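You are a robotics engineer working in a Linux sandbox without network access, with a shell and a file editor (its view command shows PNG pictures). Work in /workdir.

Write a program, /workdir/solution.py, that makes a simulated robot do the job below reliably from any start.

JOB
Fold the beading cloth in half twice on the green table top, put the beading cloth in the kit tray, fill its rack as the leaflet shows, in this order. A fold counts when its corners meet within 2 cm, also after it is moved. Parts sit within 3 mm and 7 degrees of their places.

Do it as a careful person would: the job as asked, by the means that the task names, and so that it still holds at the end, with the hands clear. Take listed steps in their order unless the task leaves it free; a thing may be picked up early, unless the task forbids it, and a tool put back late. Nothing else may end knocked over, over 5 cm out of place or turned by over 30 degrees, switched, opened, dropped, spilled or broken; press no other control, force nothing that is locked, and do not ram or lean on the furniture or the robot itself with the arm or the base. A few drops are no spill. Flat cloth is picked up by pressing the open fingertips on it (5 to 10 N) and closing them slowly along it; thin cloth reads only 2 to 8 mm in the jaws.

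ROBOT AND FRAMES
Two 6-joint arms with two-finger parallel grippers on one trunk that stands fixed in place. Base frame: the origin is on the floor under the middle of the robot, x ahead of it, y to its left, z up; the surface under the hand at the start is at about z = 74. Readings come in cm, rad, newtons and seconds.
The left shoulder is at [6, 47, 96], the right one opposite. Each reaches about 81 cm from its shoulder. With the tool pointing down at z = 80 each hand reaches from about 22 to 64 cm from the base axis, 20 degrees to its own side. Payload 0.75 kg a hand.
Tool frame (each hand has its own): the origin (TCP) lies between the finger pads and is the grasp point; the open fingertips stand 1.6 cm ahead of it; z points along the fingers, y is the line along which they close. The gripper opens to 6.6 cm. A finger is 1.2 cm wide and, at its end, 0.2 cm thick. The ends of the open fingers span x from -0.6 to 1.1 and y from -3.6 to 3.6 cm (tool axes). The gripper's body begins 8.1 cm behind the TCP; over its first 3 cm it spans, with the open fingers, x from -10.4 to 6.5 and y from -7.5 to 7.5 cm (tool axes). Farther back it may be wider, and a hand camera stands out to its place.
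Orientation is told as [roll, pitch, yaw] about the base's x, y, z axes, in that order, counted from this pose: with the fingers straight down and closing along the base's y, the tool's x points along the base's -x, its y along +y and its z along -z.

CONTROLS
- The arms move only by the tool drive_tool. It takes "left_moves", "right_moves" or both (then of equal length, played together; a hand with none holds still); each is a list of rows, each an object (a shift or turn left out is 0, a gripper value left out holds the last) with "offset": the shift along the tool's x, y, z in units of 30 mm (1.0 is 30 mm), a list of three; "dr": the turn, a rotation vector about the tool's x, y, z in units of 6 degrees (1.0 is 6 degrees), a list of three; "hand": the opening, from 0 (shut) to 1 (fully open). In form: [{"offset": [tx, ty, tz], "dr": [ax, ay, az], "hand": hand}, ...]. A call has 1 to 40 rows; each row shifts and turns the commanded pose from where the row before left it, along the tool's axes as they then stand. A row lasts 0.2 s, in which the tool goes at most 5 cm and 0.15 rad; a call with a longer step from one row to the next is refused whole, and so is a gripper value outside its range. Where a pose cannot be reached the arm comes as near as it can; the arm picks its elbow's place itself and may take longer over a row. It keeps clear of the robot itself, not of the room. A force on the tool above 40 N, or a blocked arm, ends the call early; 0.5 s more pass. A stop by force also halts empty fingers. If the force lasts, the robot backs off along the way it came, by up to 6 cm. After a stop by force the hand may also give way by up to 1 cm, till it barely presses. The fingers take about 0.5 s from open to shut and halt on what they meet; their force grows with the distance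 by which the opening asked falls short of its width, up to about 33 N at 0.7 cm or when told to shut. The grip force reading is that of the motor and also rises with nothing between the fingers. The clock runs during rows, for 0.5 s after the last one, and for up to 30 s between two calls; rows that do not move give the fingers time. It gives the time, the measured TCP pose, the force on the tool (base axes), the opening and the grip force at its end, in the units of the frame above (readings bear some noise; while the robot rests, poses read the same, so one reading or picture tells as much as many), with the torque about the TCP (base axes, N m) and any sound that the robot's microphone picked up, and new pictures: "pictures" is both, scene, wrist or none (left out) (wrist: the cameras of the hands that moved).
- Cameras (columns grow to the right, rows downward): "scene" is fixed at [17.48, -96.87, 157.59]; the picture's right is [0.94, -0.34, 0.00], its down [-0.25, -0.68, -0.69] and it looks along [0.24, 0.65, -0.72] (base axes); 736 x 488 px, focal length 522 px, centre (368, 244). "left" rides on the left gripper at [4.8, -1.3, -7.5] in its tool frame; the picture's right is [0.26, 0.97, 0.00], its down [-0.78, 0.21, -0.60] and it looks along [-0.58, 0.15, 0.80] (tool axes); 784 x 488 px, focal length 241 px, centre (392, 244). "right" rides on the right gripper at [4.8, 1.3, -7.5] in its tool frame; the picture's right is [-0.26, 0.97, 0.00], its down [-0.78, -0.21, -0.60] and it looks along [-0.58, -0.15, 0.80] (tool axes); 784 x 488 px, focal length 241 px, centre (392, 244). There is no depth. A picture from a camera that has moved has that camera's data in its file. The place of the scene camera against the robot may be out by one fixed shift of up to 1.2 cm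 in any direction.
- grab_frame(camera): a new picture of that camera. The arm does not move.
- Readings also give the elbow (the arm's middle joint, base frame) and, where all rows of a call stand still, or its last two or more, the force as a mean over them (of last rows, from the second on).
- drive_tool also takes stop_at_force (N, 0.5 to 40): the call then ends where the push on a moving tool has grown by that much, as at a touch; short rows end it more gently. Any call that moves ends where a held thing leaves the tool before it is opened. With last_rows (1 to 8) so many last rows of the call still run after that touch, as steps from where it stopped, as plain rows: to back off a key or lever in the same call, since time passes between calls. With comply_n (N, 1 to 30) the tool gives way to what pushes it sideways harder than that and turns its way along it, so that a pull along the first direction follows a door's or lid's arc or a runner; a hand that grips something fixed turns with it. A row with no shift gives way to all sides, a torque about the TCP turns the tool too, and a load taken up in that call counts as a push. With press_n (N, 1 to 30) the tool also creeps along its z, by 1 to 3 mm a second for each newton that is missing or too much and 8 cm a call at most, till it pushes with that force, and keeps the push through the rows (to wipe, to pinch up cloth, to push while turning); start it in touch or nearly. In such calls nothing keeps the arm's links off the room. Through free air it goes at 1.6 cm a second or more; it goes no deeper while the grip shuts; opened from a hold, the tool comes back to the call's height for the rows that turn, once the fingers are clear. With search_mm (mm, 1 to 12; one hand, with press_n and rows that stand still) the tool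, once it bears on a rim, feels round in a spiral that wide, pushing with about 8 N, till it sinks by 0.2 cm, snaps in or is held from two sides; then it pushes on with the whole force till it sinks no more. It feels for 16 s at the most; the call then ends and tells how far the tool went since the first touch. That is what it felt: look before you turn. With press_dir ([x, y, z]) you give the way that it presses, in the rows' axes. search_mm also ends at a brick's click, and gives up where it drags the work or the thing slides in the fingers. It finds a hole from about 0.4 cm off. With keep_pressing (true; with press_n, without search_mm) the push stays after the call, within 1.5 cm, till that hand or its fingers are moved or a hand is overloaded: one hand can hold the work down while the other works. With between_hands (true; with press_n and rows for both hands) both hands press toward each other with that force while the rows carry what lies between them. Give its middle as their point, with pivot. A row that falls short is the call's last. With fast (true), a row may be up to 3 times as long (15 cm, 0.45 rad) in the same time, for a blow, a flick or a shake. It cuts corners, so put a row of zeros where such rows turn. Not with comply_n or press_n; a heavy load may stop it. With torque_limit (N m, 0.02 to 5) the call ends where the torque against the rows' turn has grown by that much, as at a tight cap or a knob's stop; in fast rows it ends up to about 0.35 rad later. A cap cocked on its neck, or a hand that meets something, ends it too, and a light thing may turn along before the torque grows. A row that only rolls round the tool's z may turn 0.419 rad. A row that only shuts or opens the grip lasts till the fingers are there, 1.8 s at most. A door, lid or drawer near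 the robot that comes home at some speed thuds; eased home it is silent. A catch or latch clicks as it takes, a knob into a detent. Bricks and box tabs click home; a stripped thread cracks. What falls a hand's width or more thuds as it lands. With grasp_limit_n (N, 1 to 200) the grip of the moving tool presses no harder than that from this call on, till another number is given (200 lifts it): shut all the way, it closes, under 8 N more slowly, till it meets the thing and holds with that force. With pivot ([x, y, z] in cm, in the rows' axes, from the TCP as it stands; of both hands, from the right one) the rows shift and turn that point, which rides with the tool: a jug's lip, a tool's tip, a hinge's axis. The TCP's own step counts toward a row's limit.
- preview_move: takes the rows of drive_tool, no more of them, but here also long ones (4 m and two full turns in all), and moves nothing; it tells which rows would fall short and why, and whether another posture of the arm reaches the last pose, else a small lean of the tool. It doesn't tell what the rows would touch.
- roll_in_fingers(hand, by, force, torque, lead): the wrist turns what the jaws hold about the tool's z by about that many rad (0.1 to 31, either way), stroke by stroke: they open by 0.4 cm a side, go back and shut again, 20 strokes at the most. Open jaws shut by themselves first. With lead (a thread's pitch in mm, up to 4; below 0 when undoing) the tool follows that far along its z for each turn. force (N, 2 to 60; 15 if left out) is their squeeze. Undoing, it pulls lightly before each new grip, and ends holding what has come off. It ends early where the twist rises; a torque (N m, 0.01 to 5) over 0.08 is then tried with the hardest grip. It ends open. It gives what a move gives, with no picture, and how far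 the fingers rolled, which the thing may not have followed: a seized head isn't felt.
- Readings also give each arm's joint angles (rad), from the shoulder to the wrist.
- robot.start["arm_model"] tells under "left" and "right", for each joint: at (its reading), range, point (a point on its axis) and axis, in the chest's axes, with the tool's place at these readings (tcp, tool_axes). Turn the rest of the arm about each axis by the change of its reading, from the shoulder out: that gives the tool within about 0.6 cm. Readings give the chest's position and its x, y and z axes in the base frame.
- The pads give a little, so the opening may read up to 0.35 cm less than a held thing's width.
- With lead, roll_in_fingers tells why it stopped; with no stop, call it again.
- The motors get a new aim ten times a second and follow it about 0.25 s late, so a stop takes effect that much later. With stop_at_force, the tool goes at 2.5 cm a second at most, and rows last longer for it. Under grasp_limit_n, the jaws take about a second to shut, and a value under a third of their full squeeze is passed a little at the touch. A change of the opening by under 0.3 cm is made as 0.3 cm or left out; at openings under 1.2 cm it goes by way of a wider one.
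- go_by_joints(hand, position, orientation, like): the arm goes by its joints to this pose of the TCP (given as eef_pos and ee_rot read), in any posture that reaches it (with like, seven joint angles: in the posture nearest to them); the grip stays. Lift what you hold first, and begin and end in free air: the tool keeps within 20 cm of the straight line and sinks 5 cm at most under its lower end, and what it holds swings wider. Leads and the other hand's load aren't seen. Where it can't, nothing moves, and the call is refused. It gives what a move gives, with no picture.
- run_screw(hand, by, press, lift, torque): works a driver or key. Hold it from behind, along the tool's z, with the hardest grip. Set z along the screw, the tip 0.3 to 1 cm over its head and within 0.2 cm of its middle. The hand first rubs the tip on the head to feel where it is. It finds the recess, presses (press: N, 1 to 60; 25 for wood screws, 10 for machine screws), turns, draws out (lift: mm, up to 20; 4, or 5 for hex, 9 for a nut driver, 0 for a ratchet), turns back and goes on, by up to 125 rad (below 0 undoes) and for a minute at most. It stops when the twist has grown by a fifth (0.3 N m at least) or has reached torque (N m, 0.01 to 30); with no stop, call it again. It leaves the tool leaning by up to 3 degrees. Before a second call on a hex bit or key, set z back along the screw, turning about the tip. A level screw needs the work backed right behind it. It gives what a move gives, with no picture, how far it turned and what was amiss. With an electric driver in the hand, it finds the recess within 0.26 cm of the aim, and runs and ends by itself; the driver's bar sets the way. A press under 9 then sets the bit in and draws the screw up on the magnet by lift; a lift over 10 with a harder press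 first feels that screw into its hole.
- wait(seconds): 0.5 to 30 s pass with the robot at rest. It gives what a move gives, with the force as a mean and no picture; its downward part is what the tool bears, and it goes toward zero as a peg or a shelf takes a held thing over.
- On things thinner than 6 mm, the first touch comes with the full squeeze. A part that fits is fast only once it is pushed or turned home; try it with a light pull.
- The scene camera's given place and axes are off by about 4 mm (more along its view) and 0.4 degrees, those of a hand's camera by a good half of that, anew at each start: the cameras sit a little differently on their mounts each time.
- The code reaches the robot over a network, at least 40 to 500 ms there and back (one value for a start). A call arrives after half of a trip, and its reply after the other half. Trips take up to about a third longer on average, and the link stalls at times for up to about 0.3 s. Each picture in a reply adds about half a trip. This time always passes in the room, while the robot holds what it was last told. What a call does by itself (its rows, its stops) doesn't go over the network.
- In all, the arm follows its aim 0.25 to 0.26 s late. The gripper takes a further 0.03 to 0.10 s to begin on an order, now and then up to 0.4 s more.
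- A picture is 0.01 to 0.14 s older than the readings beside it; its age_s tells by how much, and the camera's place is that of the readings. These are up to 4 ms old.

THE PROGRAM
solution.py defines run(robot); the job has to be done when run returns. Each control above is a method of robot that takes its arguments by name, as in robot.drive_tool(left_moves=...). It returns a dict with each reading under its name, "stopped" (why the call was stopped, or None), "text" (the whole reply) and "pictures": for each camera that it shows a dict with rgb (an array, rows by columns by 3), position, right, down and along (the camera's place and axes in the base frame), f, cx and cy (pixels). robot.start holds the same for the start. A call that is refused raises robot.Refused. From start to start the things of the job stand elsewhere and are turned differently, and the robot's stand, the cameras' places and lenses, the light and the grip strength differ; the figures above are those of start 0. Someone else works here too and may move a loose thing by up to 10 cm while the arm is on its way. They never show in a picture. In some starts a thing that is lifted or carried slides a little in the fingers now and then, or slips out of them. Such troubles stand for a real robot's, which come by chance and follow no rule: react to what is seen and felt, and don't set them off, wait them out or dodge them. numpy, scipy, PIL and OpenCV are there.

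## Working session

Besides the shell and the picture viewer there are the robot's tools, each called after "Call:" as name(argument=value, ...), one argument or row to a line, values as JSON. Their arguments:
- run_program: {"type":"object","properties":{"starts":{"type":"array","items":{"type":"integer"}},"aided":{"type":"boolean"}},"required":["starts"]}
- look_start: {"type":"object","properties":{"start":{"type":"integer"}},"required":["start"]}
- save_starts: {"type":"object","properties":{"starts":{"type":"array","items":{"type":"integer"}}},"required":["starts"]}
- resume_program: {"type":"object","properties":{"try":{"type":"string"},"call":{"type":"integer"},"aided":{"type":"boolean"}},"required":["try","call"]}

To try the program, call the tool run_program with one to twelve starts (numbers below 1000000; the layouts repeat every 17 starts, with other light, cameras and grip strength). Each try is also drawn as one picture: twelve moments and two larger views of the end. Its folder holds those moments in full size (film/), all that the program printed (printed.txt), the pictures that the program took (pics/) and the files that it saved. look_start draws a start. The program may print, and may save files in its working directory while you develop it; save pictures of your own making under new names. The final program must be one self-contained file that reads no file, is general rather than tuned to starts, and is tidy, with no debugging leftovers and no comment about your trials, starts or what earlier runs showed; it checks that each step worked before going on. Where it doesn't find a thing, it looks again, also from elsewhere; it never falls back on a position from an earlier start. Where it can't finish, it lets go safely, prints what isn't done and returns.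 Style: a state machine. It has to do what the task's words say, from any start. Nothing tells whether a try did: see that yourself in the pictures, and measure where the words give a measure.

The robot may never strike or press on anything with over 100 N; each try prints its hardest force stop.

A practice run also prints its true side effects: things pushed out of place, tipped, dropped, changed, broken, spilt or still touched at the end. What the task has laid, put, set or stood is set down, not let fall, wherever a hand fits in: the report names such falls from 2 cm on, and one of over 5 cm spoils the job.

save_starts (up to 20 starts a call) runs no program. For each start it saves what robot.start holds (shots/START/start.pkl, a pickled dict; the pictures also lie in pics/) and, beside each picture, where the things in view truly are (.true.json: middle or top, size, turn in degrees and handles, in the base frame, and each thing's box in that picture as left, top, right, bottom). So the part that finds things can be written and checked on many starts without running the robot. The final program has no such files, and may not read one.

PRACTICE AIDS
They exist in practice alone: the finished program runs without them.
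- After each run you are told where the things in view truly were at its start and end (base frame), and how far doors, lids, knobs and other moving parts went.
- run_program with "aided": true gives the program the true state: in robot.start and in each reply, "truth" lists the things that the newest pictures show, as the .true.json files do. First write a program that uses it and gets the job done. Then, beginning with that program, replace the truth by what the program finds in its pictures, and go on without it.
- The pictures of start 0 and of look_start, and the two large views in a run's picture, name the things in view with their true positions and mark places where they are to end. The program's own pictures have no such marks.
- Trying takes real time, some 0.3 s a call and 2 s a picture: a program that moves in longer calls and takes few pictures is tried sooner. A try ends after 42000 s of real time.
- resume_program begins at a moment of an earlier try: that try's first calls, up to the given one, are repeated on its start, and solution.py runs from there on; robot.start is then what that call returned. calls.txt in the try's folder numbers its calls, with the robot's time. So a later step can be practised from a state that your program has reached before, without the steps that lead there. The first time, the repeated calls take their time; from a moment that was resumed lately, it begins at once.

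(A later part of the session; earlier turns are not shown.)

```bash
cd /workdir && cat src/c_world.py src/e_cloth.py
```

```text
# -------------------------------------------------------------- calibration

class World:
    """Kalman filter over both arms' errors and the poses of the table and the tray."""

    ARM_SPREAD = np.array([0.045] * 6 + [0.008] * 4 + [0.4] * 3 + [0.25] * 9)
    PLAY = np.array([0.12, 0.12, 0.1, 0.004, 0.004, 0.004])  # what no model of the arm foretells

    def __init__(self):
        n = len(self.ARM_SPREAD)
        self.slots = {"left": slice(0, n), "right": slice(n, 2 * n)}
        self.state = np.zeros(2 * n + 6)
        self.spread = np.diag(np.r_[self.ARM_SPREAD, self.ARM_SPREAD, 4.0, 4.0, 0.06, 1.0, 1.0, 0.04] ** 2)
        self.mount = {side: mounted_camera(side, np.zeros(6)) for side in SIDES}
        self.table_found = self.tray_found = False
        self.filled = set()  # the parts that sit in the rack
        self.rest = {side: np.zeros(6) for side in SIDES}  # the play that each hand's last picture showed
        for side in SIDES:  # the TCP is known to be read nearly right
            A = np.zeros((3, len(self.state)))
            A[:, self.slots[side]] = self.error_terms(side, np.array([40.0, 20.0 * SIGN[side], 85.0]), attitude(0))[:3]
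            gain = self.spread @ A.T @ np.linalg.inv(A @ self.spread @ A.T + 0.5 ** 2 * np.eye(3))
            self.spread -= gain @ A @ self.spread

    @property
    def table(self):
        return self.state[-6:-3]

    @property
    def tray(self):
        return self.state[-3:]

    @staticmethod
    def error_terms(side, p, R):
        """How joint offsets, sag and a smooth position error shift and turn the tool."""
        axes, places = arm_joints(side, p, R)
        joints = np.vstack([np.cross(axes, p - places).T, axes.T])
        weight = p - 10 * R[:, 2] - 4 * R[:, 0]
        load = (np.cross(weight - places, -UP) * axes).sum(axis=1) / [1, 45, 30, 5, 5, 1]
        where = (p - [40.0, 20.0 * SIGN[side], 85.0]) / 20
        field = np.kron(np.r_[1.0, where], np.eye(3))
        return np.hstack([joints, (joints * load)[:, 1:5], np.vstack([field, 0 * field])])

    def error(self, side, p, R):
        return self.error_terms(side, p, R) @ self.state[self.slots[side]] + self.rest[side]

    def true_pose(self, side, p, R):
        e = self.error(side, p, R)
        return p + e[:3], turn(e[3:]) @ R

    def read_pose(self, side, p, R):
        """The reading at which the tool truly has this pose."""
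        q, Q = p, R
        for _ in range(2):
            e = self.error(side, q, Q)
            q, Q = p - e[:3], turn(-e[3:]) @ R
        return q, Q

    def camera(self, side, p, R):
        centre, axes = self.mount[side]
        return p + R @ centre, R @ axes

    def on_table(self, points, margin=0.0):
        return (abs(into_frame(self.table, points)[..., :2]) < TABLE_HALF - margin).all(axis=-1)

    def in_tray(self, points, margin=0.0):
        local = into_frame(self.tray, points)
        return (abs(local[..., 0] - TRAY_LENGTH / 2) < TRAY_LENGTH / 2 + margin) & (abs(local[..., 1]) < TRAY_HALF + margin)

    def floor(self, points):
        """The height of what lies under points: the table, the rack, the tray's rim or its floor."""
        local = into_frame(self.tray, points)
        well = (abs(local[..., :2] - WELL) < WELL_HALF).all(axis=-1)
        return np.select([~self.in_tray(points), well, local[..., 0] < RACK_DEPTH], [TABLE_Z, TRAY_FLOOR_Z, RACK_Z], RIM_Z)

    def set_tray(self, pose):
        self.state[-3:] = pose
        self.spread[-3:, :] = self.spread[:, -3:] = 0.0
        self.spread[-3:, -3:] = np.diag([0.7, 0.7, 0.025]) ** 2
        self.tray_found = True

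    def doubt_tray(self, shift):
        """Allow for the tray having slid by about this much."""
        self.spread[-3:, -3:] += np.diag([shift, shift, shift / 25]) ** 2

    def seat(self, name):
        """A part as it sits in its place."""
        return Part(name, from_frame(self.tray, [RACK_X, *SEATS[name][:2]]))

    def on_rack(self):
        """All that stands up from the rack."""
        pin = Part("pin", from_frame(self.tray, [RACK_X, PIN_Y, RACK_Z]))
        return [pin] + [self.seat(name) for name in self.filled] if self.tray_found else []

    def edges(self, view):
        """Known edges as (kind, points, tangents) in their own frames, outside to the left."""
        (x, y), z = TABLE_HALF, TABLE_Z - 0.1
        eye = into_frame(self.table, view.centre)
        out = [("table", *segment((-x, y, z), (x, y, z), 50)), ("table", *segment((x, -y, z), (-x, -y, z), 50)),
               ("seam", *segment((x, y, z), (x, -y, z), 80))]
        if eye[0] > -x:
            out.append(("table", *segment((-x, -y, z), (-x, y, z), 120)))
        if self.tray_found:
            eye, w = into_frame(self.tray, view.centre), TRAY_HALF
            near = RACK_Z if eye[0] > 0 else TABLE_Z
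            out.append(("tray", *segment((0, -w, near), (0, w, near), 30)))
            for s in (1, -1):
                if s * eye[1] < w:
                    for a, b, top in ((0, RACK_DEPTH, RACK_Z), (RACK_DEPTH + 1, TRAY_LENGTH, RIM_Z)):
                        out.append(("tray", *segment(*[(a, s * w, top), (b, s * w, top)][::s], int(b - a))))
            for name, (y, radius) in HOLES.items():
                if name not in self.filled:
                    points, tangents = circle(np.array([RACK_X, y, RACK_Z]), radius)
                    out.append(("hole", points, -tangents))
        return out

    def locate(self, side, view, p, R):
        """Fit the true tool pose of a picture to the known edges; view.tool gets it."""
        A = np.zeros((12, len(self.state)))
        A[:6, self.slots[side]] = self.error_terms(side, p, R)
        A[6:, -6:] = np.eye(6)
        mean = A @ self.state
        prior = A @ self.spread @ A.T + np.diag(np.r_[self.PLAY, np.zeros(6)] ** 2)
        precision = np.linalg.inv(prior)

        def pixels(z, points, on_tray):
            placed = np.where(on_tray[:, None], from_frame(z[9:], points), from_frame(z[6:9], points))
            return project(placed, *self.camera(side, p + z[:3], turn(z[3:6]) @ R), view.lens)

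        def settle(z):
            view.tool = (p + z[:3], turn(z[3:6]) @ R)
            view.centre, view.axes = self.camera(side, *view.tool)

        z, spread, information = mean, prior, np.zeros((12, 12))
        settle(z)
        edges = self.edges(view)
        kinds = np.concatenate([[kind] * len(points) for kind, points, _ in edges])
        points, tangents = (np.vstack([edge[k] for edge in edges]) for k in (1, 2))
        on_tray = (kinds == "tray") | (kinds == "hole")
        for least in (4.0, 4.0, 3.0, 2.5, 2.0):
            uv = pixels(z, points, on_tray)
            normal = unit(pixels(z, points + 0.01 * tangents, on_tray) - uv)[:, ::-1] * [1, -1]
            J = np.array([((pixels(z + d, points, on_tray) - uv) * normal).sum(axis=1) for d in np.eye(12) * 1e-5]).T / 1e-5
            reach = least + 3 * np.sqrt(((J @ spread) * J).sum(axis=1))
            placed = np.where(on_tray[:, None], from_frame(z[9:], points), from_frame(z[6:9], points))
            span = view.lens[0] / norm(placed - view.centre)
            usable = view.sees(placed) & (reach < np.where(kinds == "hole", 1.3 * span, np.where(on_tray, 45, 150)))
            found, hit = self.find_edges(view, kinds, uv, normal, np.minimum(reach, 70), usable)
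            if hit.sum() < 12:
                break
            scale = np.maximum(reach[hit] / 4, 0.7)
            for shrink in (2.0, 1.0, 0.5):
                z, information = robust_fit(
                    lambda x: ((pixels(x, points[hit], on_tray[hit]) - found[hit]) * normal[hit]).sum(axis=1),
                    z, mean, precision, np.maximum(scale * shrink, 0.7), rounds=2)
            information *= 0.25  # neighbouring edge points share their errors
            spread = np.linalg.inv(precision + 0.3 * information)
            settle(z)
            close = hit & (abs(((pixels(z, points, on_tray) - found) * normal).sum(axis=1)) < 1.2)
            view.rack_fit = int((close & (kinds == "hole")).sum())
            view.tray_share = (close & on_tray).sum() / max((view.sees(placed) & on_tray).sum(), 1)
            view.fit = (int(close.sum()), int(hit.sum()), int(usable.sum()), found[close], found[hit & ~close])  #DBG
        view.z, view.info, view.surprise = z, information, z - mean  #DBG
        gain = self.spread @ A.T @ precision
        self.state = self.state + gain @ (z - mean)
        self.spread = self.spread - gain @ (prior - np.linalg.inv(precision + information)) @ gain.T
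        self.rest[side] = z[:6] - A[:6] @ self.state

    @staticmethod
    def find_edges(view, kinds, uv, normal, reach, usable):
        """Search across each edge for the change of colour that belongs to its kind."""
        found, hit = uv.copy(), np.zeros(len(uv), bool)
        looks = {"table": (view.tint, 0.035), "seam": (view.blue.clip(0, 0.3), 0.045),
                 "tray": (-view.red.clip(0, 0.25), 0.04), "hole": (view.light, 0.15)}
        table, cloth = view.is_table().astype(np.float32), view.is_cloth().astype(np.float32)
        for kind, (image, least) in looks.items():
            i = np.flatnonzero(usable & (kinds == kind))
            if len(i) == 0:
                continue
            offset, strength = scan(image, uv[i], normal[i], reach[i])
            found[i] = uv[i] + normal[i] * offset[:, None]
            aside = (2.5 if kind == "hole" else 4.0) * normal[i]
            inner, outer = found[i] - aside, found[i] + aside
            good = (strength > least) & view.open_at(inner) & view.open_at(outer)
            good &= (sample(cloth, inner) < 0.5) | (kind == "hole")
            if kind == "table":
                good &= (sample(table, inner) > 0.5) & (sample(table, outer) < 0.5) & (sample(cloth, outer) < 0.5)
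            elif kind == "seam":
                good &= (sample(table, inner) > 0.5) & (sample(view.blue, outer) > 0.12) & (sample(view.red, outer) < 0.04)
            elif kind == "tray":
                good &= sample(view.red, outer) < 0.07
            else:
                good &= sample(view.is_wood().astype(np.float32), outer) + (sample(view.rgb[..., 1], outer) > 240) > 0.5
            hit[i] = good
        return found, hit

    def find_table(self, views):
        """Lay the table's rectangle over the green that the pictures show."""
        cell = 1.0
        grid = level_grid((-30, -130), (150, 130), cell, TABLE_Z)
        votes = np.zeros(grid.shape[:2], np.float32)
        for view in views:
            green, seen = view.from_above(view.is_table(), grid)
            dark, _ = view.from_above((view.rgb.max(axis=2) < 0.35 * view.level) | view.is_cloth(), grid)
            votes += seen * (green - 0.4 * (1 - green) * (1 - dark))
        size = np.round(2 * TABLE_HALF / cell).astype(int)
        score = cv2.boxFilter(votes, -1, (int(size[1]), int(size[0])), normalize=False, borderType=cv2.BORDER_CONSTANT)
        if score.max() < 400:
            return False
        best = score > score.max() - 10
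        self.state[-6:-3] = np.r_[grid[best].mean(axis=0)[:2], 0.0]
        self.table_found = True
        return True

    def search_tray(self, views):
        """The pose at which the tray's outline best covers the wood on the table, or None."""
        cell, best = 0.4, (0.0, None)
        local = level_grid((-3, -TRAY_HALF - 3), (TRAY_LENGTH + 3, TRAY_HALF + 3), cell, RIM_Z)
        inside = (abs(local[..., 0] - TRAY_LENGTH / 2) < TRAY_LENGTH / 2) & (abs(local[..., 1]) < TRAY_HALF)
        template = np.where(inside, 1.0, -1.5).astype(np.float32)
        for y, radius in HOLES.values():
            template[np.hypot(local[..., 0] - RACK_X, local[..., 1] - y) < radius] = -3.0
        for yaw in self.table[2] + np.radians(np.arange(-24, 25, 2)):
            grid = from_frame((*self.table[:2], yaw), level_grid((-40, -68), (40, 68), cell, RIM_Z))
            votes = np.zeros(grid.shape[:2], np.float32)
            for view in views:
                wood = view.is_wood() & (view.rgb[..., 0] > 0.8 * view.level)
                vote, seen = view.from_above(wood.astype(np.float32) - view.is_table(), grid)
                votes += vote * seen * self.on_table(grid)
            score = cv2.matchTemplate(votes / len(views), template, cv2.TM_CCORR)
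            i, j = np.unravel_index(score.argmax(), score.shape)
            if score[i, j] > best[0]:
                origin = grid[i, j] - turn(UP * yaw) @ local[0, 0]
                best = (score[i, j], np.array([origin[0], origin[1], yaw]))
        dbg("tray score", best)  #DBG
        return best[1] if best[0] * cell ** 2 > 150 else None


# -------------------------------------------------------------------- cloth

class Cloth:
    """The cloth's outline on a level surface, put together from some pictures.

    Its corners run near left, near right, far right, far left.
    """

    CELL = 0.15

    def __init__(self, views, centre, z=TABLE_Z + 0.1, span=42.0):
        grid = level_grid(centre[:2] - span, centre[:2] + span, self.CELL, z)
        orange, weight = np.zeros((2,) + grid.shape[:2], np.float32)
        for view in views:
            value, seen = view.from_above(view.is_cloth(), grid)
            dark, _ = view.from_above(view.rgb.max(axis=2) < 0.22 * view.level, grid)
            sharpness = seen * (dark < 0.1) * ((view.centre[2] - z) / norm(grid - view.centre) ** 2) ** 4
            orange += value * sharpness
            weight += sharpness
        mask = cv2.morphologyEx((orange > 0.5 * weight).astype(np.uint8), cv2.MORPH_CLOSE, np.ones((7, 7), np.uint8))
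        mask = cv2.morphologyEx(mask, cv2.MORPH_OPEN, np.ones((3, 3), np.uint8))
        outlines = cv2.findContours(mask, cv2.RETR_EXTERNAL, cv2.CHAIN_APPROX_NONE)[0]
        outline = max(outlines, key=cv2.contourArea, default=np.zeros((1, 1, 2), np.int32))
        self.area = cv2.contourArea(outline) * self.CELL ** 2
        j, i = outline[:, 0].T
        self.edge = grid[i, j]
        self.clear = cv2.erode((weight > 0).astype(np.uint8), np.ones((7, 7), np.uint8))[i, j] > 0
        self.mask, self.grid = mask, grid  #DBG
        yaw = wrap(-np.radians(cv2.minAreaRect(outline)[2]), np.pi / 2)
        self.ahead, self.left = toward(yaw), toward(yaw + np.pi / 2)
        found = [self.corner(a * self.ahead, b * self.left) for a, b in ((-1, 1), (-1, -1), (1, -1), (1, 1))]
        self.corners, self.sure = (np.array(column) for column in zip(*found))
        self.centre = self.corners.mean(axis=0)
        self.size = np.array([np.ptp(self.edge @ self.ahead), np.ptp(self.edge @ self.left)])

    @property
    def folds(self):
        """How often the cloth is neatly folded, going by its outline; None where it is not neat."""
        for folds, sides in enumerate(((1.0, 1.0), (0.5, 1.0), (0.5, 0.5))):
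            due = CLOTH_SIDE * np.array(sides)
            if abs(np.sort(self.size) - due).max() < 3.0 and self.area > 0.78 * due.prod():
                return folds
        return None

    def has_ear(self, view):
        """Whether the far corner of a packet lies turned back: its border lines then run crooked."""
        local = level_grid((5.0, 0.8), (14.0, 13.0), 0.1, 0.0)
        grid = self.corners[0] + local[..., :1] * self.ahead - local[..., 1:2] * self.left
        pale, seen = view.from_above(np.log(view.rgb[..., 2] + 10), grid)
        line = (cv2.morphologyEx(pale, cv2.MORPH_TOPHAT, np.ones((9, 9), np.uint8)) > 0.3) & seen
        rows = np.flatnonzero(line.any(axis=1))
        if len(rows) < 20:
            return False
        inmost = line[rows, ::-1].argmax(axis=1)
        return bool((abs(inmost - np.polyval(np.polyfit(rows, inmost, 2), rows)) > 4).sum() > 3)

    def corner(self, a, b):
        """The corner between the edges that face a and b, and whether both are in plain sight there."""
        tip = self.edge[np.argmax(self.edge @ (a + b))]
        u, v = (self.edge - tip) @ a, (self.edge - tip) @ b
        lines = []
        for across, along in ((u, v), (v, u)):
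            near = self.clear & (along < -0.5) & (along > -4.0) & (abs(across) < -0.6 * along)
            if near.sum() < 12:
                return tip, False
            lines.append(np.polyfit(along[near], across[near], 1))
        shift = np.linalg.solve([[1.0, -lines[0][0]], [-lines[1][0], 1.0]], [lines[0][1], lines[1][1]])
        return (tip + shift[0] * a + shift[1] * b, True) if norm(shift) < 0.8 else (tip, False)

    def rim(self, through, direction):
        """Where the line through a point leaves the cloth in this direction."""
        off = abs((self.edge - through) @ np.cross(UP, direction))
        return through + direction * ((self.edge[off < off.min() + 1.0] - through) @ direction).max()
```

```bash
cd /workdir && cat src/f_parts.py
```

```text
# -------------------------------------------------------------------- parts

class Part:
    """A round part: a stack of cylinders (from, to, radius, look) along an axis from its foot."""

    def __init__(self, name, foot, axis=UP):
        self.name, self.foot, self.axis = name, np.array(foot, float), unit(axis)
        self.height, self.sections = SHAPES[name]
        self.radius = max(section[2] for section in self.sections)
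        self.range, self.score = np.inf, 0.0  # from how far it was seen, and how well

    def at(self, height):
        return self.foot + self.axis * height

    @property
    def middle(self):
        return self.at(self.height / 2)

    @property
    def upright(self):
        return self.axis[2] > 0.9

    def moved(self, shift, rotation=np.eye(3), about=0.0):
        """The part shifted, and turned about the point at this height of its axis."""
        axis = rotation @ self.axis
        return Part(self.name, self.at(about) + shift - axis * about, axis)

    def into(self, p, R):
        return Part(self.name, R.T @ (self.foot - p), R.T @ self.axis)

    def out_of(self, p, R):
        return Part(self.name, p + R @ self.foot, R @ self.axis)

    def depth_of(self, points):
        """How deep points lie in the part; below zero they are outside."""
        z = (points - self.foot) @ self.axis
        r = norm(points - self.foot - z[..., None] * self.axis)
        return np.max([np.minimum(radius - r, np.minimum(z - low, high - z)) for low, high, radius, _ in self.sections], axis=0)

    def outlines(self, view, margin=0.0):
        """Each section's look and its outline in the picture, the farthest first."""
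        ring = circle(np.zeros(3), 1.0, self.axis, 20)[0]
        for low, high, radius, look in sorted(self.sections, key=lambda s: -norm(self.at((s[0] + s[1]) / 2) - view.centre)):
            rims = np.vstack([self.at(z) + ring * (radius + margin) for z in (low - margin, high + margin)])
            yield look, cv2.convexHull(view.pixel(rims).clip(-2000, 2000).astype(np.float32))[:, 0]

    def cover(self, view, margin):
        """Mask the part in a picture."""
        if (self.middle - view.centre) @ view.axes[:, 2] > self.height / 2 + 1:
            for _, outline in self.outlines(view, margin):
                cv2.fillConvexPoly(view.blind, np.round(outline).astype(np.int32), 1)

    def match(self, view):
        """The area in cm2 by which the picture's colours speak for the part, and its area in sight."""
        outlines = list(self.outlines(view))
        corners = np.vstack([outline for _, outline in outlines])
        low = np.floor(corners.min(axis=0)).astype(int)
        size = np.ceil(corners.max(axis=0)).astype(int) - low + 1
        if size.max() > 400:
            return 0.0, 0.0
        labels = np.zeros(size[::-1], np.uint8)
        for k, (_, outline) in enumerate(outlines):
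            cv2.fillConvexPoly(labels, np.round((outline - low) * 16).astype(np.int32), k + 1, shift=4)
        votes = count = 0.0
        for k, (look, _) in enumerate(outlines):
            uv = np.argwhere(labels == k + 1)[:, ::-1] + low
            u, v = uv[view.open_at(uv)].T
            votes, count = votes + view.looks[look][v, u].sum(), count + len(u)
        cell = ((self.middle - view.centre) @ view.axes[:, 2] / view.lens[0]) ** 2
        return votes * cell, count * cell

    def matched(self, view, shifts, axes=(), about=0.0):
        """The part moved along shifts, and turned about axes, to where its colours agree best."""
        part, best = self, self.match(view)[0]
        for size in (0.8, 0.4, 0.2, 0.1):
            steps = [(s * size * np.asarray(d), np.eye(3)) for d in shifts for s in (1, -1)]
            steps += [(np.zeros(3), turn(s * size * 0.3 * np.asarray(a))) for a in axes for s in (1, -1)]
            for _ in range(4):
                rated = [(other.match(view)[0], other) for other in (part.moved(*step, about) for step in steps)]
                score, other = max(rated, key=lambda pair: pair[0])
                if score <= best:
                    break
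                part, best = other, score
        return part

    def spill(self, view):
        """The share of the part's close surroundings that has the look of its topmost section."""
        outline = cv2.convexHull(np.vstack([outline for _, outline in self.outlines(view, 0.8)]))[:, 0]
        uv = np.linspace(outline, np.roll(outline, 1, axis=0), 4, endpoint=False).reshape(-1, 2)
        weight = np.tile(norm(outline - np.roll(outline, 1, axis=0)), 4) * view.open_at(uv)
        return float((sample(view.looks[self.sections[-1][3]], uv) > 0) @ weight / (weight.sum() + 1.0))

    def edges(self, eye):
        """Points and tangents of the edges that show from a camera's place."""
        level = (eye - self.foot) @ self.axis
        aside = eye - self.at(level)
        found = []
        for low, high, radius, _ in self.sections:
            for z, faces_eye in ((low, level < low), (high, level > high)):
                points, tangents = circle(self.at(z), radius, self.axis, 40)
                front = (points - self.at(z)) @ aside > radius ** 2
                found.append((points[front != faces_eye], tangents[front != faces_eye]))
            if norm(aside) > 1.2 * radius:
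                for angle in np.array([1, -1]) * np.arccos(radius / norm(aside)):
                    rim = turn(self.axis * angle) @ unit(aside) * radius
                    found.append(segment(self.at(low) + rim, self.at(high) + rim, int(2.5 * (high - low)) + 1))
        points, tangents = (np.vstack(column) for column in zip(*found))
        rays = points[:, None] + unit(eye - points)[:, None] * np.arange(0.1, 7, 0.15)[:, None]
        shown = self.depth_of(rays).max(axis=1) < 0.02
        return points[shown], tangents[shown]

    def slid(self, view, about):
        """Where a held part's edges show best after it has slid and turned between the pads."""
        shifts = np.stack(np.meshgrid(np.arange(-0.6, 0.61, 0.06), 0.0, np.arange(-0.8, 1.6, 0.1)), axis=-1).reshape(-1, 3)
        rated = []
        for angle in np.radians(np.arange(-22, 22.1, 1.0)):
            part = self.moved(np.zeros(3), turn(LEFT * angle), about)
            points, tangents = part.edges(view.centre)
            normal, uv = view.edge_normals(points, tangents)[1], view.pixel(points + shifts[:, None])
            step = norm(sample(view.rgb, uv + 1.3 * normal) - sample(view.rgb, uv - 1.3 * normal)) / view.level
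            seen = view.open_at(uv)
            score = (np.minimum(step, 0.16) * seen).sum(axis=1) / (seen.sum(axis=1) + 15)
            rated.append((score.max() - 0.02 * abs(angle), part.moved(shifts[score.argmax()])))
        return max(rated, key=lambda pair: pair[0])[1]

    def fitted(self, view, spread, frame=np.eye(3), about=0.0, reaches=(5, 3, 2)):
        """The part laid on its edges in a picture, and the share of them that were found.

        spread tells how far it may shift along, and turn about, the axes of frame.
        """
        x, share = np.zeros(6), 0.0
        precision = np.diag(np.array(spread, float) ** -2.0)
        pivot = self.at(about)

        def part(e):
            return self.moved(frame @ e[:3], turn(frame @ e[3:]), about)

        def misfit(e):
            return ((view.pixel(pivot + frame @ e[:3] + arms @ turn(frame @ e[3:]).T) - found) * normal).sum(axis=1)

        for reach in reaches:
            points, tangents = part(x).edges(view.centre)
            seen = view.sees(points)
            if seen.sum() < 8:
                return self, 0.0
            uv, normal = view.edge_normals(points[seen], tangents[seen])
            offset, strength = scan(view.rgb, uv, normal, reach)
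            hit = strength > 0.04 * view.level
            arms = ((points[seen] - pivot - frame @ x[:3]) @ turn(frame @ x[3:]))[hit]
            found, normal = (uv + normal * offset[:, None])[hit], normal[hit]
            if hit.sum() < 8:
                return self, 0.0
            x, _ = robust_fit(misfit, x, np.zeros(6), precision, max(reach / 3, 0.8), rounds=3)
            share = (abs(misfit(x)) < 1.2).sum() / seen.sum()
            view.fit = (0, 0, 0, found[abs(misfit(x)) < 1.2], found[abs(misfit(x)) >= 1.2])  #DBG
            view.pairs = (found, normal, points[seen][hit])  #DBG
        return part(x), share


def rest_poses(name, view, world, uv):
    """How a part may stand, and how it may lie, if its topmost section shows at this pixel."""
    model = Part(name, np.zeros(3))
    low, high = model.sections[-1][:2]
    floor = float(world.floor(view.on_plane(uv, TABLE_Z + model.height / 2)))
    standing = Part(name, at_height(view.on_plane(uv, floor + 0.3 * low + 0.7 * high), floor))
    spot = view.on_plane(uv, floor + model.radius)
    lying = [Part(name, spot - toward(a) * (low + high) / 2, toward(a)) for a in np.radians(np.arange(0, 360, 20))]
    return [standing] + sorted(lying, key=lambda part: -part.match(view)[0])[:2]


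def settled_on_edges(part, view):
    """A resting part fitted to a picture, and the share of its edges that were found."""
    spread = (0.4, 0.4, 0.07, 0.002, 0.002, 0.002 if part.upright else 0.1)
    return part.fitted(view, spread, about=part.height / 2)


def has_slid(part, view, least):
    """Whether less than this share of a held part's edges is where it was."""
    share = part.fitted(view, [1e-4] * 6, reaches=(3,))[1]
    dbg("     held?", "%.2f of %.2f" % (share, part.score))  #DBG
    return not share > least * part.score > 0


def in_the_jaws(part, view):
    """A held part fitted to a picture in the tool frame; it may have slid or turned between the pads."""
    pads = float((PAD - part.foot) @ part.axis)
    fits = [guess.fitted(view, (0.1, 0.03, 0.1, 0.006, 0.015, 0.006), about=pads, reaches=(3, 2))
            for guess in (part, part.slid(view, pads))]
    best, share = fits[int(fits[1][1] > fits[0][1] + 0.03)]
    if share < 0.4:
        return part
    best.score = share
    dbg("     held", best.foot, np.degrees(best.axis[:2]), "%.2f %.2f" % (fits[0][1], fits[1][1]))  #DBG
    return best


def find_parts(view, world, names):
    """The loose parts of these names that a picture shows, each with a score up to 2."""
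    candidates = []
    for name in names:
        mask = (view.looks[SHAPES[name][1][-1][3]] > 0) & (view.blind == 0)
        mask = cv2.morphologyEx(mask.astype(np.uint8), cv2.MORPH_OPEN, np.ones((3, 3), np.uint8))
        _, _, stats, centres = cv2.connectedComponentsWithStats(mask)
        for pixels, uv in zip(stats[1:, cv2.CC_STAT_AREA], centres[1:]):
            spot = view.on_plane(uv, TABLE_Z + 2.0)
            area = pixels * ((spot - view.centre) @ view.axes[:, 2] / view.lens[0]) ** 2
            if not (0.4 < area < 60 and norm(spot - view.centre) < 55 and world.on_table(spot, -6.0)):
                continue
            for guess in rest_poses(name, view, world, uv):
                part = guess.matched(view, (AHEAD, LEFT), () if guess.upright else (UP,), guess.height / 2)
                part, share = settled_on_edges(part, view)
                votes, in_sight = part.match(view)
                part.range = float(norm(part.middle - view.centre))
                part.score = share + votes / max(in_sight, 1.0) - 2 * part.spill(view)
                if not part.upright:  # from afar a standing part looks much the same
                    part.score -= 0.2 + 0.03 * max(part.range - 22, 0.0)
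                part.why = "%.2f %.1f/%.1f %.2f" % (share, votes, in_sight, part.spill(view))  #DBG
                whole = view.sees(part.edges(view.centre)[0]).mean() > 0.6
                if whole and part.score > 0.7 and world.on_table(part.middle, 0.8):
                    candidates.append(part)
    view.candidates = candidates  #DBG
    found = {}
    for part in sorted(candidates, key=lambda part: -part.score):
        rays = view.centre + np.linspace(0.5, 1.5, 80)[:, None] * (part.middle - view.centre)
        if part.name not in found and all(other.depth_of(rays).max() < 0 for other in found.values()):
            found[part.name] = part
    return found
```

```bash
cd /workdir && cat src/g_fold.py
```

```text
class Folder:
    """The moves that fold the cloth and lay it in the tray."""

    HALF = 16.2
    # The first fold's crease, as (distance from the hems, height[, opening]): laid down, then let go.
    LAY = ((5.5, 9.6), (9.0, 5.8), (12.0, 2.8), (14.5, 1.4))
    LET_GO = ((15.4, 1.4, 1.5), (16.6, 1.8, 3.0), (17.4, 3.0, 4.2), (17.4, 8.0, 4.2))

    def __init__(self, rig):
        self.rig, self.world = rig, rig.world

    def look(self, centre, folds):
        """The cloth and the right hand's view, from where a cloth with so many folds shows best."""
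        centre = at_height(centre, TABLE_Z)
        if folds == 2:
            above = reaching("right", centre - AHEAD * 0.5 + UP * 18, attitude(0.26), AHEAD)
            views = self.rig.look({"right": [(*above, JAW)], **self.aside("left")})
            z = float(self.world.floor(centre)) + 0.8
            return Cloth([views["right"]], centre, z, span=26), views["right"]
        back, apart, height = ((9.0, 17.0, 22.0), (3.0, 10.5, 19.0))[folds]
        spots = {side: centre + [-back, apart * SIGN[side], height - TIP] for side in SIDES}
        views = self.rig.look({side: [(*reaching(side, spot, attitude(0), AHEAD, 58.5), 4.2)] for side, spot in spots.items()})
        return Cloth(views.values(), centre, TABLE_Z + 0.1 + 0.2 * folds, span=36), views["right"]

    def aside(self, side):
        return {side: [PARKED[side]]} if norm(self.rig.pose(side)[0] - PARKED[side][0]) > 6 else {}

    def closing(self, side, start, shift=np.zeros(3), pace=0.33, creep=0.083, still=6):
        """Rows that shut the jaws slowly; the hand moves along shift as far as each finger does."""
        widths = np.linspace(start, 1.15, int((start - 1.15) / pace) + 1)
        along = self.rig.row_axes(side, shift) / 3
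        steps = [(w, (widths[0] - widths[1]) / 2) for w in widths[1:]] + [(0.0, creep)] * still
        return [{"hand": float(w / JAW), "offset": (along * d).tolist(), "dr": [0, 0, 0.1 * (-1) ** i]}
                for i, (w, d) in enumerate(steps)]

    def slide(self, side, shift, pace):
        count = int(norm(shift) / pace) + 1
        return [{"offset": (self.rig.row_axes(side, shift) / count / 3).tolist()}] * count + [{}]

    def let_go(self, sides):
        """Open the fingers where they are and lift them clear."""
        poses = {side: self.rig.pose(side) for side in sides}
        self.rig.move({side: [(p, R, 4.2), (p, R, 4.2), (p + UP * 8, R)] for side, (p, R) in poses.items()}, step=2.0)

    # The first fold: both hands lift the middle line, and the halves hang down alike.

    def aim_at_middle(self, cloth):
        """Poses for pinching both ends of the middle line, each found by the hand's own camera."""
        spots = {side: cloth.rim(cloth.centre, SIGN[side] * cloth.left) - SIGN[side] * cloth.left * 1.8 for side in SIDES}
        yaws, insets = {"left": -np.pi, "right": 0.0}, {"left": 1.3, "right": 1.6}

        def poses(z, most):
            line = unit(spots["left"] - spots["right"])
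            return {side: reaching(side, at_height(spots[side], z), attitude(yaws[side] + heading(line)),
                                   np.cross(line, UP), most) for side in SIDES}

        for _ in range(4):
            views = self.rig.look({side: [pose] for side, pose in poses(TABLE_Z + 12, 58.0).items()}, jaw=4.2, rest=1)
            line, middle, steady = unit(spots["left"] - spots["right"]), (spots["left"] + spots["right"]) / 2, True
            for side, view in views.items():
                seen = Cloth([view], middle, span=30)
                ends = np.argsort(-SIGN[side] * seen.corners @ line)[:2]
                a, b = seen.corners[ends]
                if abs(norm(b - a) - CLOTH_SIDE) > 4:
                    return None
                out = np.cross(UP, unit(b - a))
                out *= np.sign(out @ line) * SIGN[side]
                spot = seen.rim((a + b) / 2 - out * 4, out) - out * insets[side]
                steady &= seen.sure[ends].all() and norm(spot - spots[side]) < 2.5
                spots[side] = spot
                dbg("own", side, a, b, seen.sure[ends], spot)  #DBG
            if steady:
                break
        return poses(TABLE_Z + 0.2, 58.5)

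    def gather(self, grips):
        """Press the open fingertips on the cloth and shut them; returns whether both hands have it."""
        rig = self.rig
        rig.settle({side: (p + UP * 0.9, R) for side, (p, R) in grips.items()}, within=0.25, tries=3)
        rig.press(dict.fromkeys(SIDES, 5), 6)
        rig.press(dict.fromkeys(SIDES, 6), 8, comply_n=1)
        for _ in range(3):
            if not rig.press({side: self.closing(side, max(rig.opening(side), 1.5), still=4) for side in SIDES}, 6):
                break
        return min(map(rig.opening, SIDES)) >= 0.15

    def first_fold(self, cloth):
        """Fold the cloth toward the robot; returns where its middle should be now, or None."""
        rig, world = self.rig, self.world
        grips = self.aim_at_middle(cloth)
        if not grips:
            return None
        if not self.gather(grips):
            self.let_go(SIDES)
            return None
        tips = {side: at_height(rig.tip(side), TABLE_Z) for side in SIDES}
        middle, line = (tips["left"] + tips["right"]) / 2, unit(tips["left"] - tips["right"])
        half = norm(tips["left"] - middle) - 0.2
        square = turn(UP * wrap(np.pi / 2 - heading(line), np.pi))

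        beside_tray = world.tray[1] + TRAY_HALF + 17.5
        y = min(-4.5, max(middle[1], beside_tray)) if beside_tray < -4.5 else max(beside_tray, -2.0)
        edge = from_frame(world.table, [-TABLE_HALF[0], into_frame(world.table, [25.0, y, 0.0])[1], 0.0])[0]
        hem = np.array([max(29.0, edge + 4.5), y, TABLE_Z])
        start = max(21.0, edge - 3.5) - hem[0]
        overhang = hem[0] + start < edge - 2.5  # the hems then come onto the table over its edge

        def lifted(side, z):
            return reaching(side, middle + SIGN[side] * half * line + UP * z, grips[side][1], line, 58.0)

        def crease(side, x, z, *jaw):
            return (*reaching(side, hem + [x, SIGN[side] * half, z], square @ grips[side][1], LEFT), *jaw)

        heights = (20.0, 20.0, 20.0, 17.0, 12.5 if overhang else 15.6)
        rig.move({side: [lifted(side, 12), lifted(side, 20)] + [crease(side, start, z) for z in heights]
                  for side in SIDES}, step=2.8, rest=2)
        rig.catch_up(*SIDES)
        rig.move({side: [crease(side, *step) for step in ((2.0, 12.2 if overhang else 13.0), *self.LAY)]
                  for side in SIDES}, step=1.8, rest=1)
        rig.move({side: [crease(side, *step) for step in self.LET_GO] for side in SIDES}, step=1.2)
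        rig.move({side: [(hem + [10, 14 * SIGN[side], 14], attitude(-SIGN[side] * 0.8))] for side in SIDES})
        return hem + AHEAD * self.HALF / 2

    # The second fold: the right hand lays the strip's right end on its left end.

    def nip(self, edge, inward):
        """Take both layers at an edge; returns how far inside it they are held, or None."""
        rig, width = self.rig, 4.8
        R = attitude(heading(inward) - np.pi / 2, np.radians(2.5), heading(inward))
        p = at_height(edge + inward * (width / 2 - 0.7), TABLE_Z + 0.15) - R[:, 2] * TIP
        rig.move({"right": [(p + UP * 4, R)]}, jaw=width)
        rig.settle({"right": (p + UP * 1.1, R)}, within=0.2, tries=3)
        rig.press({"right": 4}, 12)
        rig.press({"right": 6}, 12, comply_n=1)
        bite = (rig.tip("right") - edge) @ inward + width / 2
        rig.press({"right": self.closing("right", width, inward)}, 12)  # the inner finger stays put
        return bite if rig.opening("right") >= 0.15 else None

    @staticmethod
    def low(spot, z, R, *jaw):
        """A pose of the right hand whose lower fingertip is z above a spot."""
        p, Q = reaching("right", spot + UP * z, R, np.cross(R[:, 1], UP))
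        return (p + UP * abs(Q[2, 1]) * sum(jaw) / 2, Q, *jaw)

    def second_fold(self, strip, view):
        """Fold the strip to the left; returns where its middle should be now, or None."""
        rig, along = self.rig, 9.2  # the grip's distance from the hems
        left = unit(strip.corners[0] - strip.corners[1])
        ahead = np.cross(left, UP)
        R = attitude(heading(ahead))

        def strip_in(view, z):
            return Cloth([view], strip.centre, TABLE_Z + z, span=28)

        near = strip_in(view, 0.2)
        edge = near.rim(near.corners[1] + ahead * along + left * 5, -left)
        rig.move({"left": [PARKED["left"]], "right": [(edge + left * 1.7 + UP * 9, R)]})
        bite = self.nip(edge, left)
        if bite is None:
            self.let_go(["right"])
            return None

        # A strip whose left end is out of reach is drawn to the right as it is lifted.
        held = at_height(rig.tip("right"), TABLE_Z)
        draw = max(0.0, held[1] + CLOTH_SIDE - bite - max(self.world.tray[1] + TRAY_HALF + 17.5, 0.0))
        arc = ((1, 4), (4 - draw / 2, 9), (7 - draw, 12), (12 - draw, 13))
        view = rig.look({"right": [self.low(held + left * y, z, R) for y, z in arc]}, step=2.0)["right"]
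        far = at_height(strip_in(view, 0.3).corners[3], TABLE_Z)
        corner = far - ahead * self.HALF
        left = unit(left - ahead * np.clip(-(corner - held + ahead * along) @ ahead / 26, -0.2, 0.2))
        ahead = np.cross(left, UP)
        R = attitude(heading(ahead))
        goal = corner + ahead * (along - 0.6) - left * (bite - 0.3)
        view = rig.look({"right": [self.low(goal - left * 8, 9, R)]}, step=2.0, rest=1)["right"]
        rig.catch_up("right")
        corner = np.array([far[0] - self.HALF, strip_in(view, 0.25).rim(far - AHEAD * 12.5 - LEFT * 4, LEFT)[1], TABLE_Z])
        goal = corner + ahead * (along - 0.3) - left * (bite - 0.5)
        lean = abs(self.low(goal, 1.7, R)[1][2, 1])
        goal -= left * 0.5 * min(1.0, lean / 0.2)  # a leaning hand lays the end farther
        rig.move({"right": [self.low(goal - left * 2, 3.6, R), self.low(goal, 1.7, R)]}, step=1.5, rest=1)
        release = ((0.6, 1.7, 1.5), (1.8, 1.8, 3.5), (1.8, 1.8, 3.5), (2.5, 8.0, 3.5))
        rig.move({"right": [self.low(goal + left * y, z, R, jaw) for y, z, jaw in release]}, step=1.2)
        return corner + (AHEAD - LEFT) * self.HALF / 2

    def smooth(self, packet):
        """Stroke a turned-back corner out with the shut fingers."""
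        R, corner = attitude(heading(packet.ahead)), at_height(packet.corners[0], TABLE_Z)
        way = [self.low(corner + packet.ahead * x - packet.left * y, z, R, 0.0) for x, y, z in
               ((6.5, 7.5, 7.0), (6.5, 7.5, 1.8), (13.0, 2.0, 1.8), (18.0, -2.0, 2.4), (18.0, -2.0, 8.0))]
        self.rig.move({"right": way[:2]}, step=2.5, rest=1)
        self.rig.catch_up("right")
        self.rig.move({"right": way[2:]}, step=1.5)

    # Stowing: one finger slides under the crease, so that the layers keep their places.

    def lack_of_room(self, packet):
        """How much too close to the tray the packet lies for the hand to get under it."""
        return self.world.tray[1] + TRAY_HALF + 16 - packet.rim(packet.centre, -packet.left)[1]

    def draw_away(self, packet):
        """Draw the packet away from the tray under the left fingertips; returns its new middle."""
        rig, shift = self.rig, LEFT * self.lack_of_room(packet)
        spot = at_height(packet.rim(packet.centre, -packet.left) + packet.left * 10.5, TABLE_Z)
        out = heading(spot - shoulder("left"))
        R = attitude(out + np.pi / 2, np.radians(32), out)
        p = spot - R[:, 2] * TIP
        rig.move({"left": [(p + UP * 12 + LEFT * 4, R, 0.0), (p + UP * 5, R), (p + UP * 2.2, R)],
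                  "right": [(at_height(spot - LEFT * 24, 92.0), attitude(0))] * 3}, rest=1)
        rig.press({"left": 6}, 4)
        rig.press({"left": self.slide("left", shift, 1.0)}, 4)
        p, R = rig.pose("left")
        rig.move({"left": [(p + UP * 5, R), (p + UP * 12 + LEFT * 10, R)]}, step=2.8)
        return packet.centre + shift

    @staticmethod
    def leaning(spot, z, yaw, lean, *jaw):
        R = attitude(yaw, lean, yaw + np.pi / 2)
        return (spot + UP * z - R[:, 2] * TIP, R, *jaw)

    def stow(self, packet):
        """Carry the packet into the tray; returns where its middle should be now, or None."""
        rig, tray = self.rig, self.world.tray
        lean, width, bite, left = np.radians(40), 4.0, 3.2, packet.left
        crease, yaw = at_height(packet.rim(packet.centre, -left), TABLE_Z), heading(packet.ahead)
        p, R = self.leaning(crease - left, 0.0, yaw, lean)
        p = p + R[:, 1] * width / 2
        rig.move({"right": [(p + UP * 9, R), (p + UP * 4, R)]}, jaw=width)
        rig.settle({"right": (p + UP * 0.9, R)}, within=0.25, tries=2)
        rig.press({"right": 5}, 4)
        rig.press({"right": self.slide("right", left * (1 + bite - width * np.cos(lean)), 0.4)}, 4)
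        rig.press({"right": self.closing("right", width, left * np.cos(lean) - UP * np.sin(lean), 0.31, 0.05)}, 4)
        p, R = rig.pose("right")
        rig.move({"right": [(p + UP, R), (p + UP * 2.2, R)]}, step=1.0, rest=2)
        if rig.opening("right") < 0.15:
            self.let_go(["right"])
            return None

        held, across = at_height(rig.tip("right"), TABLE_Z), toward(tray[2] + np.pi / 2)
        goal = from_frame(tray, [WELL[0], -6.2, TABLE_Z])
        gate = from_frame(tray, [WELL[0] + 0.5, 10.8, TABLE_Z])
        swing = np.clip(wrap(heading(gate - held) + np.pi / 2), -0.6, 0.6)
        rig.move({"right": [self.leaning(held, 4, yaw, lean), self.leaning(0.6 * held + 0.4 * gate, 7, 0.6 * swing, lean),
                            self.leaning(gate, 7, 0.4 * swing, lean)]}, step=2.0, rest=1)
        rig.move({"right": [self.leaning(goal + across * y, z, tray[2], lean) for y, z in ((10, 6.5), (4, 5.0))]},
                 step=2.0, rest=1)
        rig.catch_up("right")
        rig.move({"right": [self.leaning(goal, 2.1, tray[2], 0.4)]}, step=1.5, rest=1)
        release = ((0.1, 2.0, 1.6), (0.4, 2.2, 3.4), (1.4, 4.0, 3.8), (2.5, 9.0, 3.8))
        rig.move({"right": [self.leaning(goal - across * y, z, tray[2], 0.4, jaw) for y, z, jaw in release]}, step=1.2)
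        return from_frame(tray, [*WELL, TABLE_Z])
```

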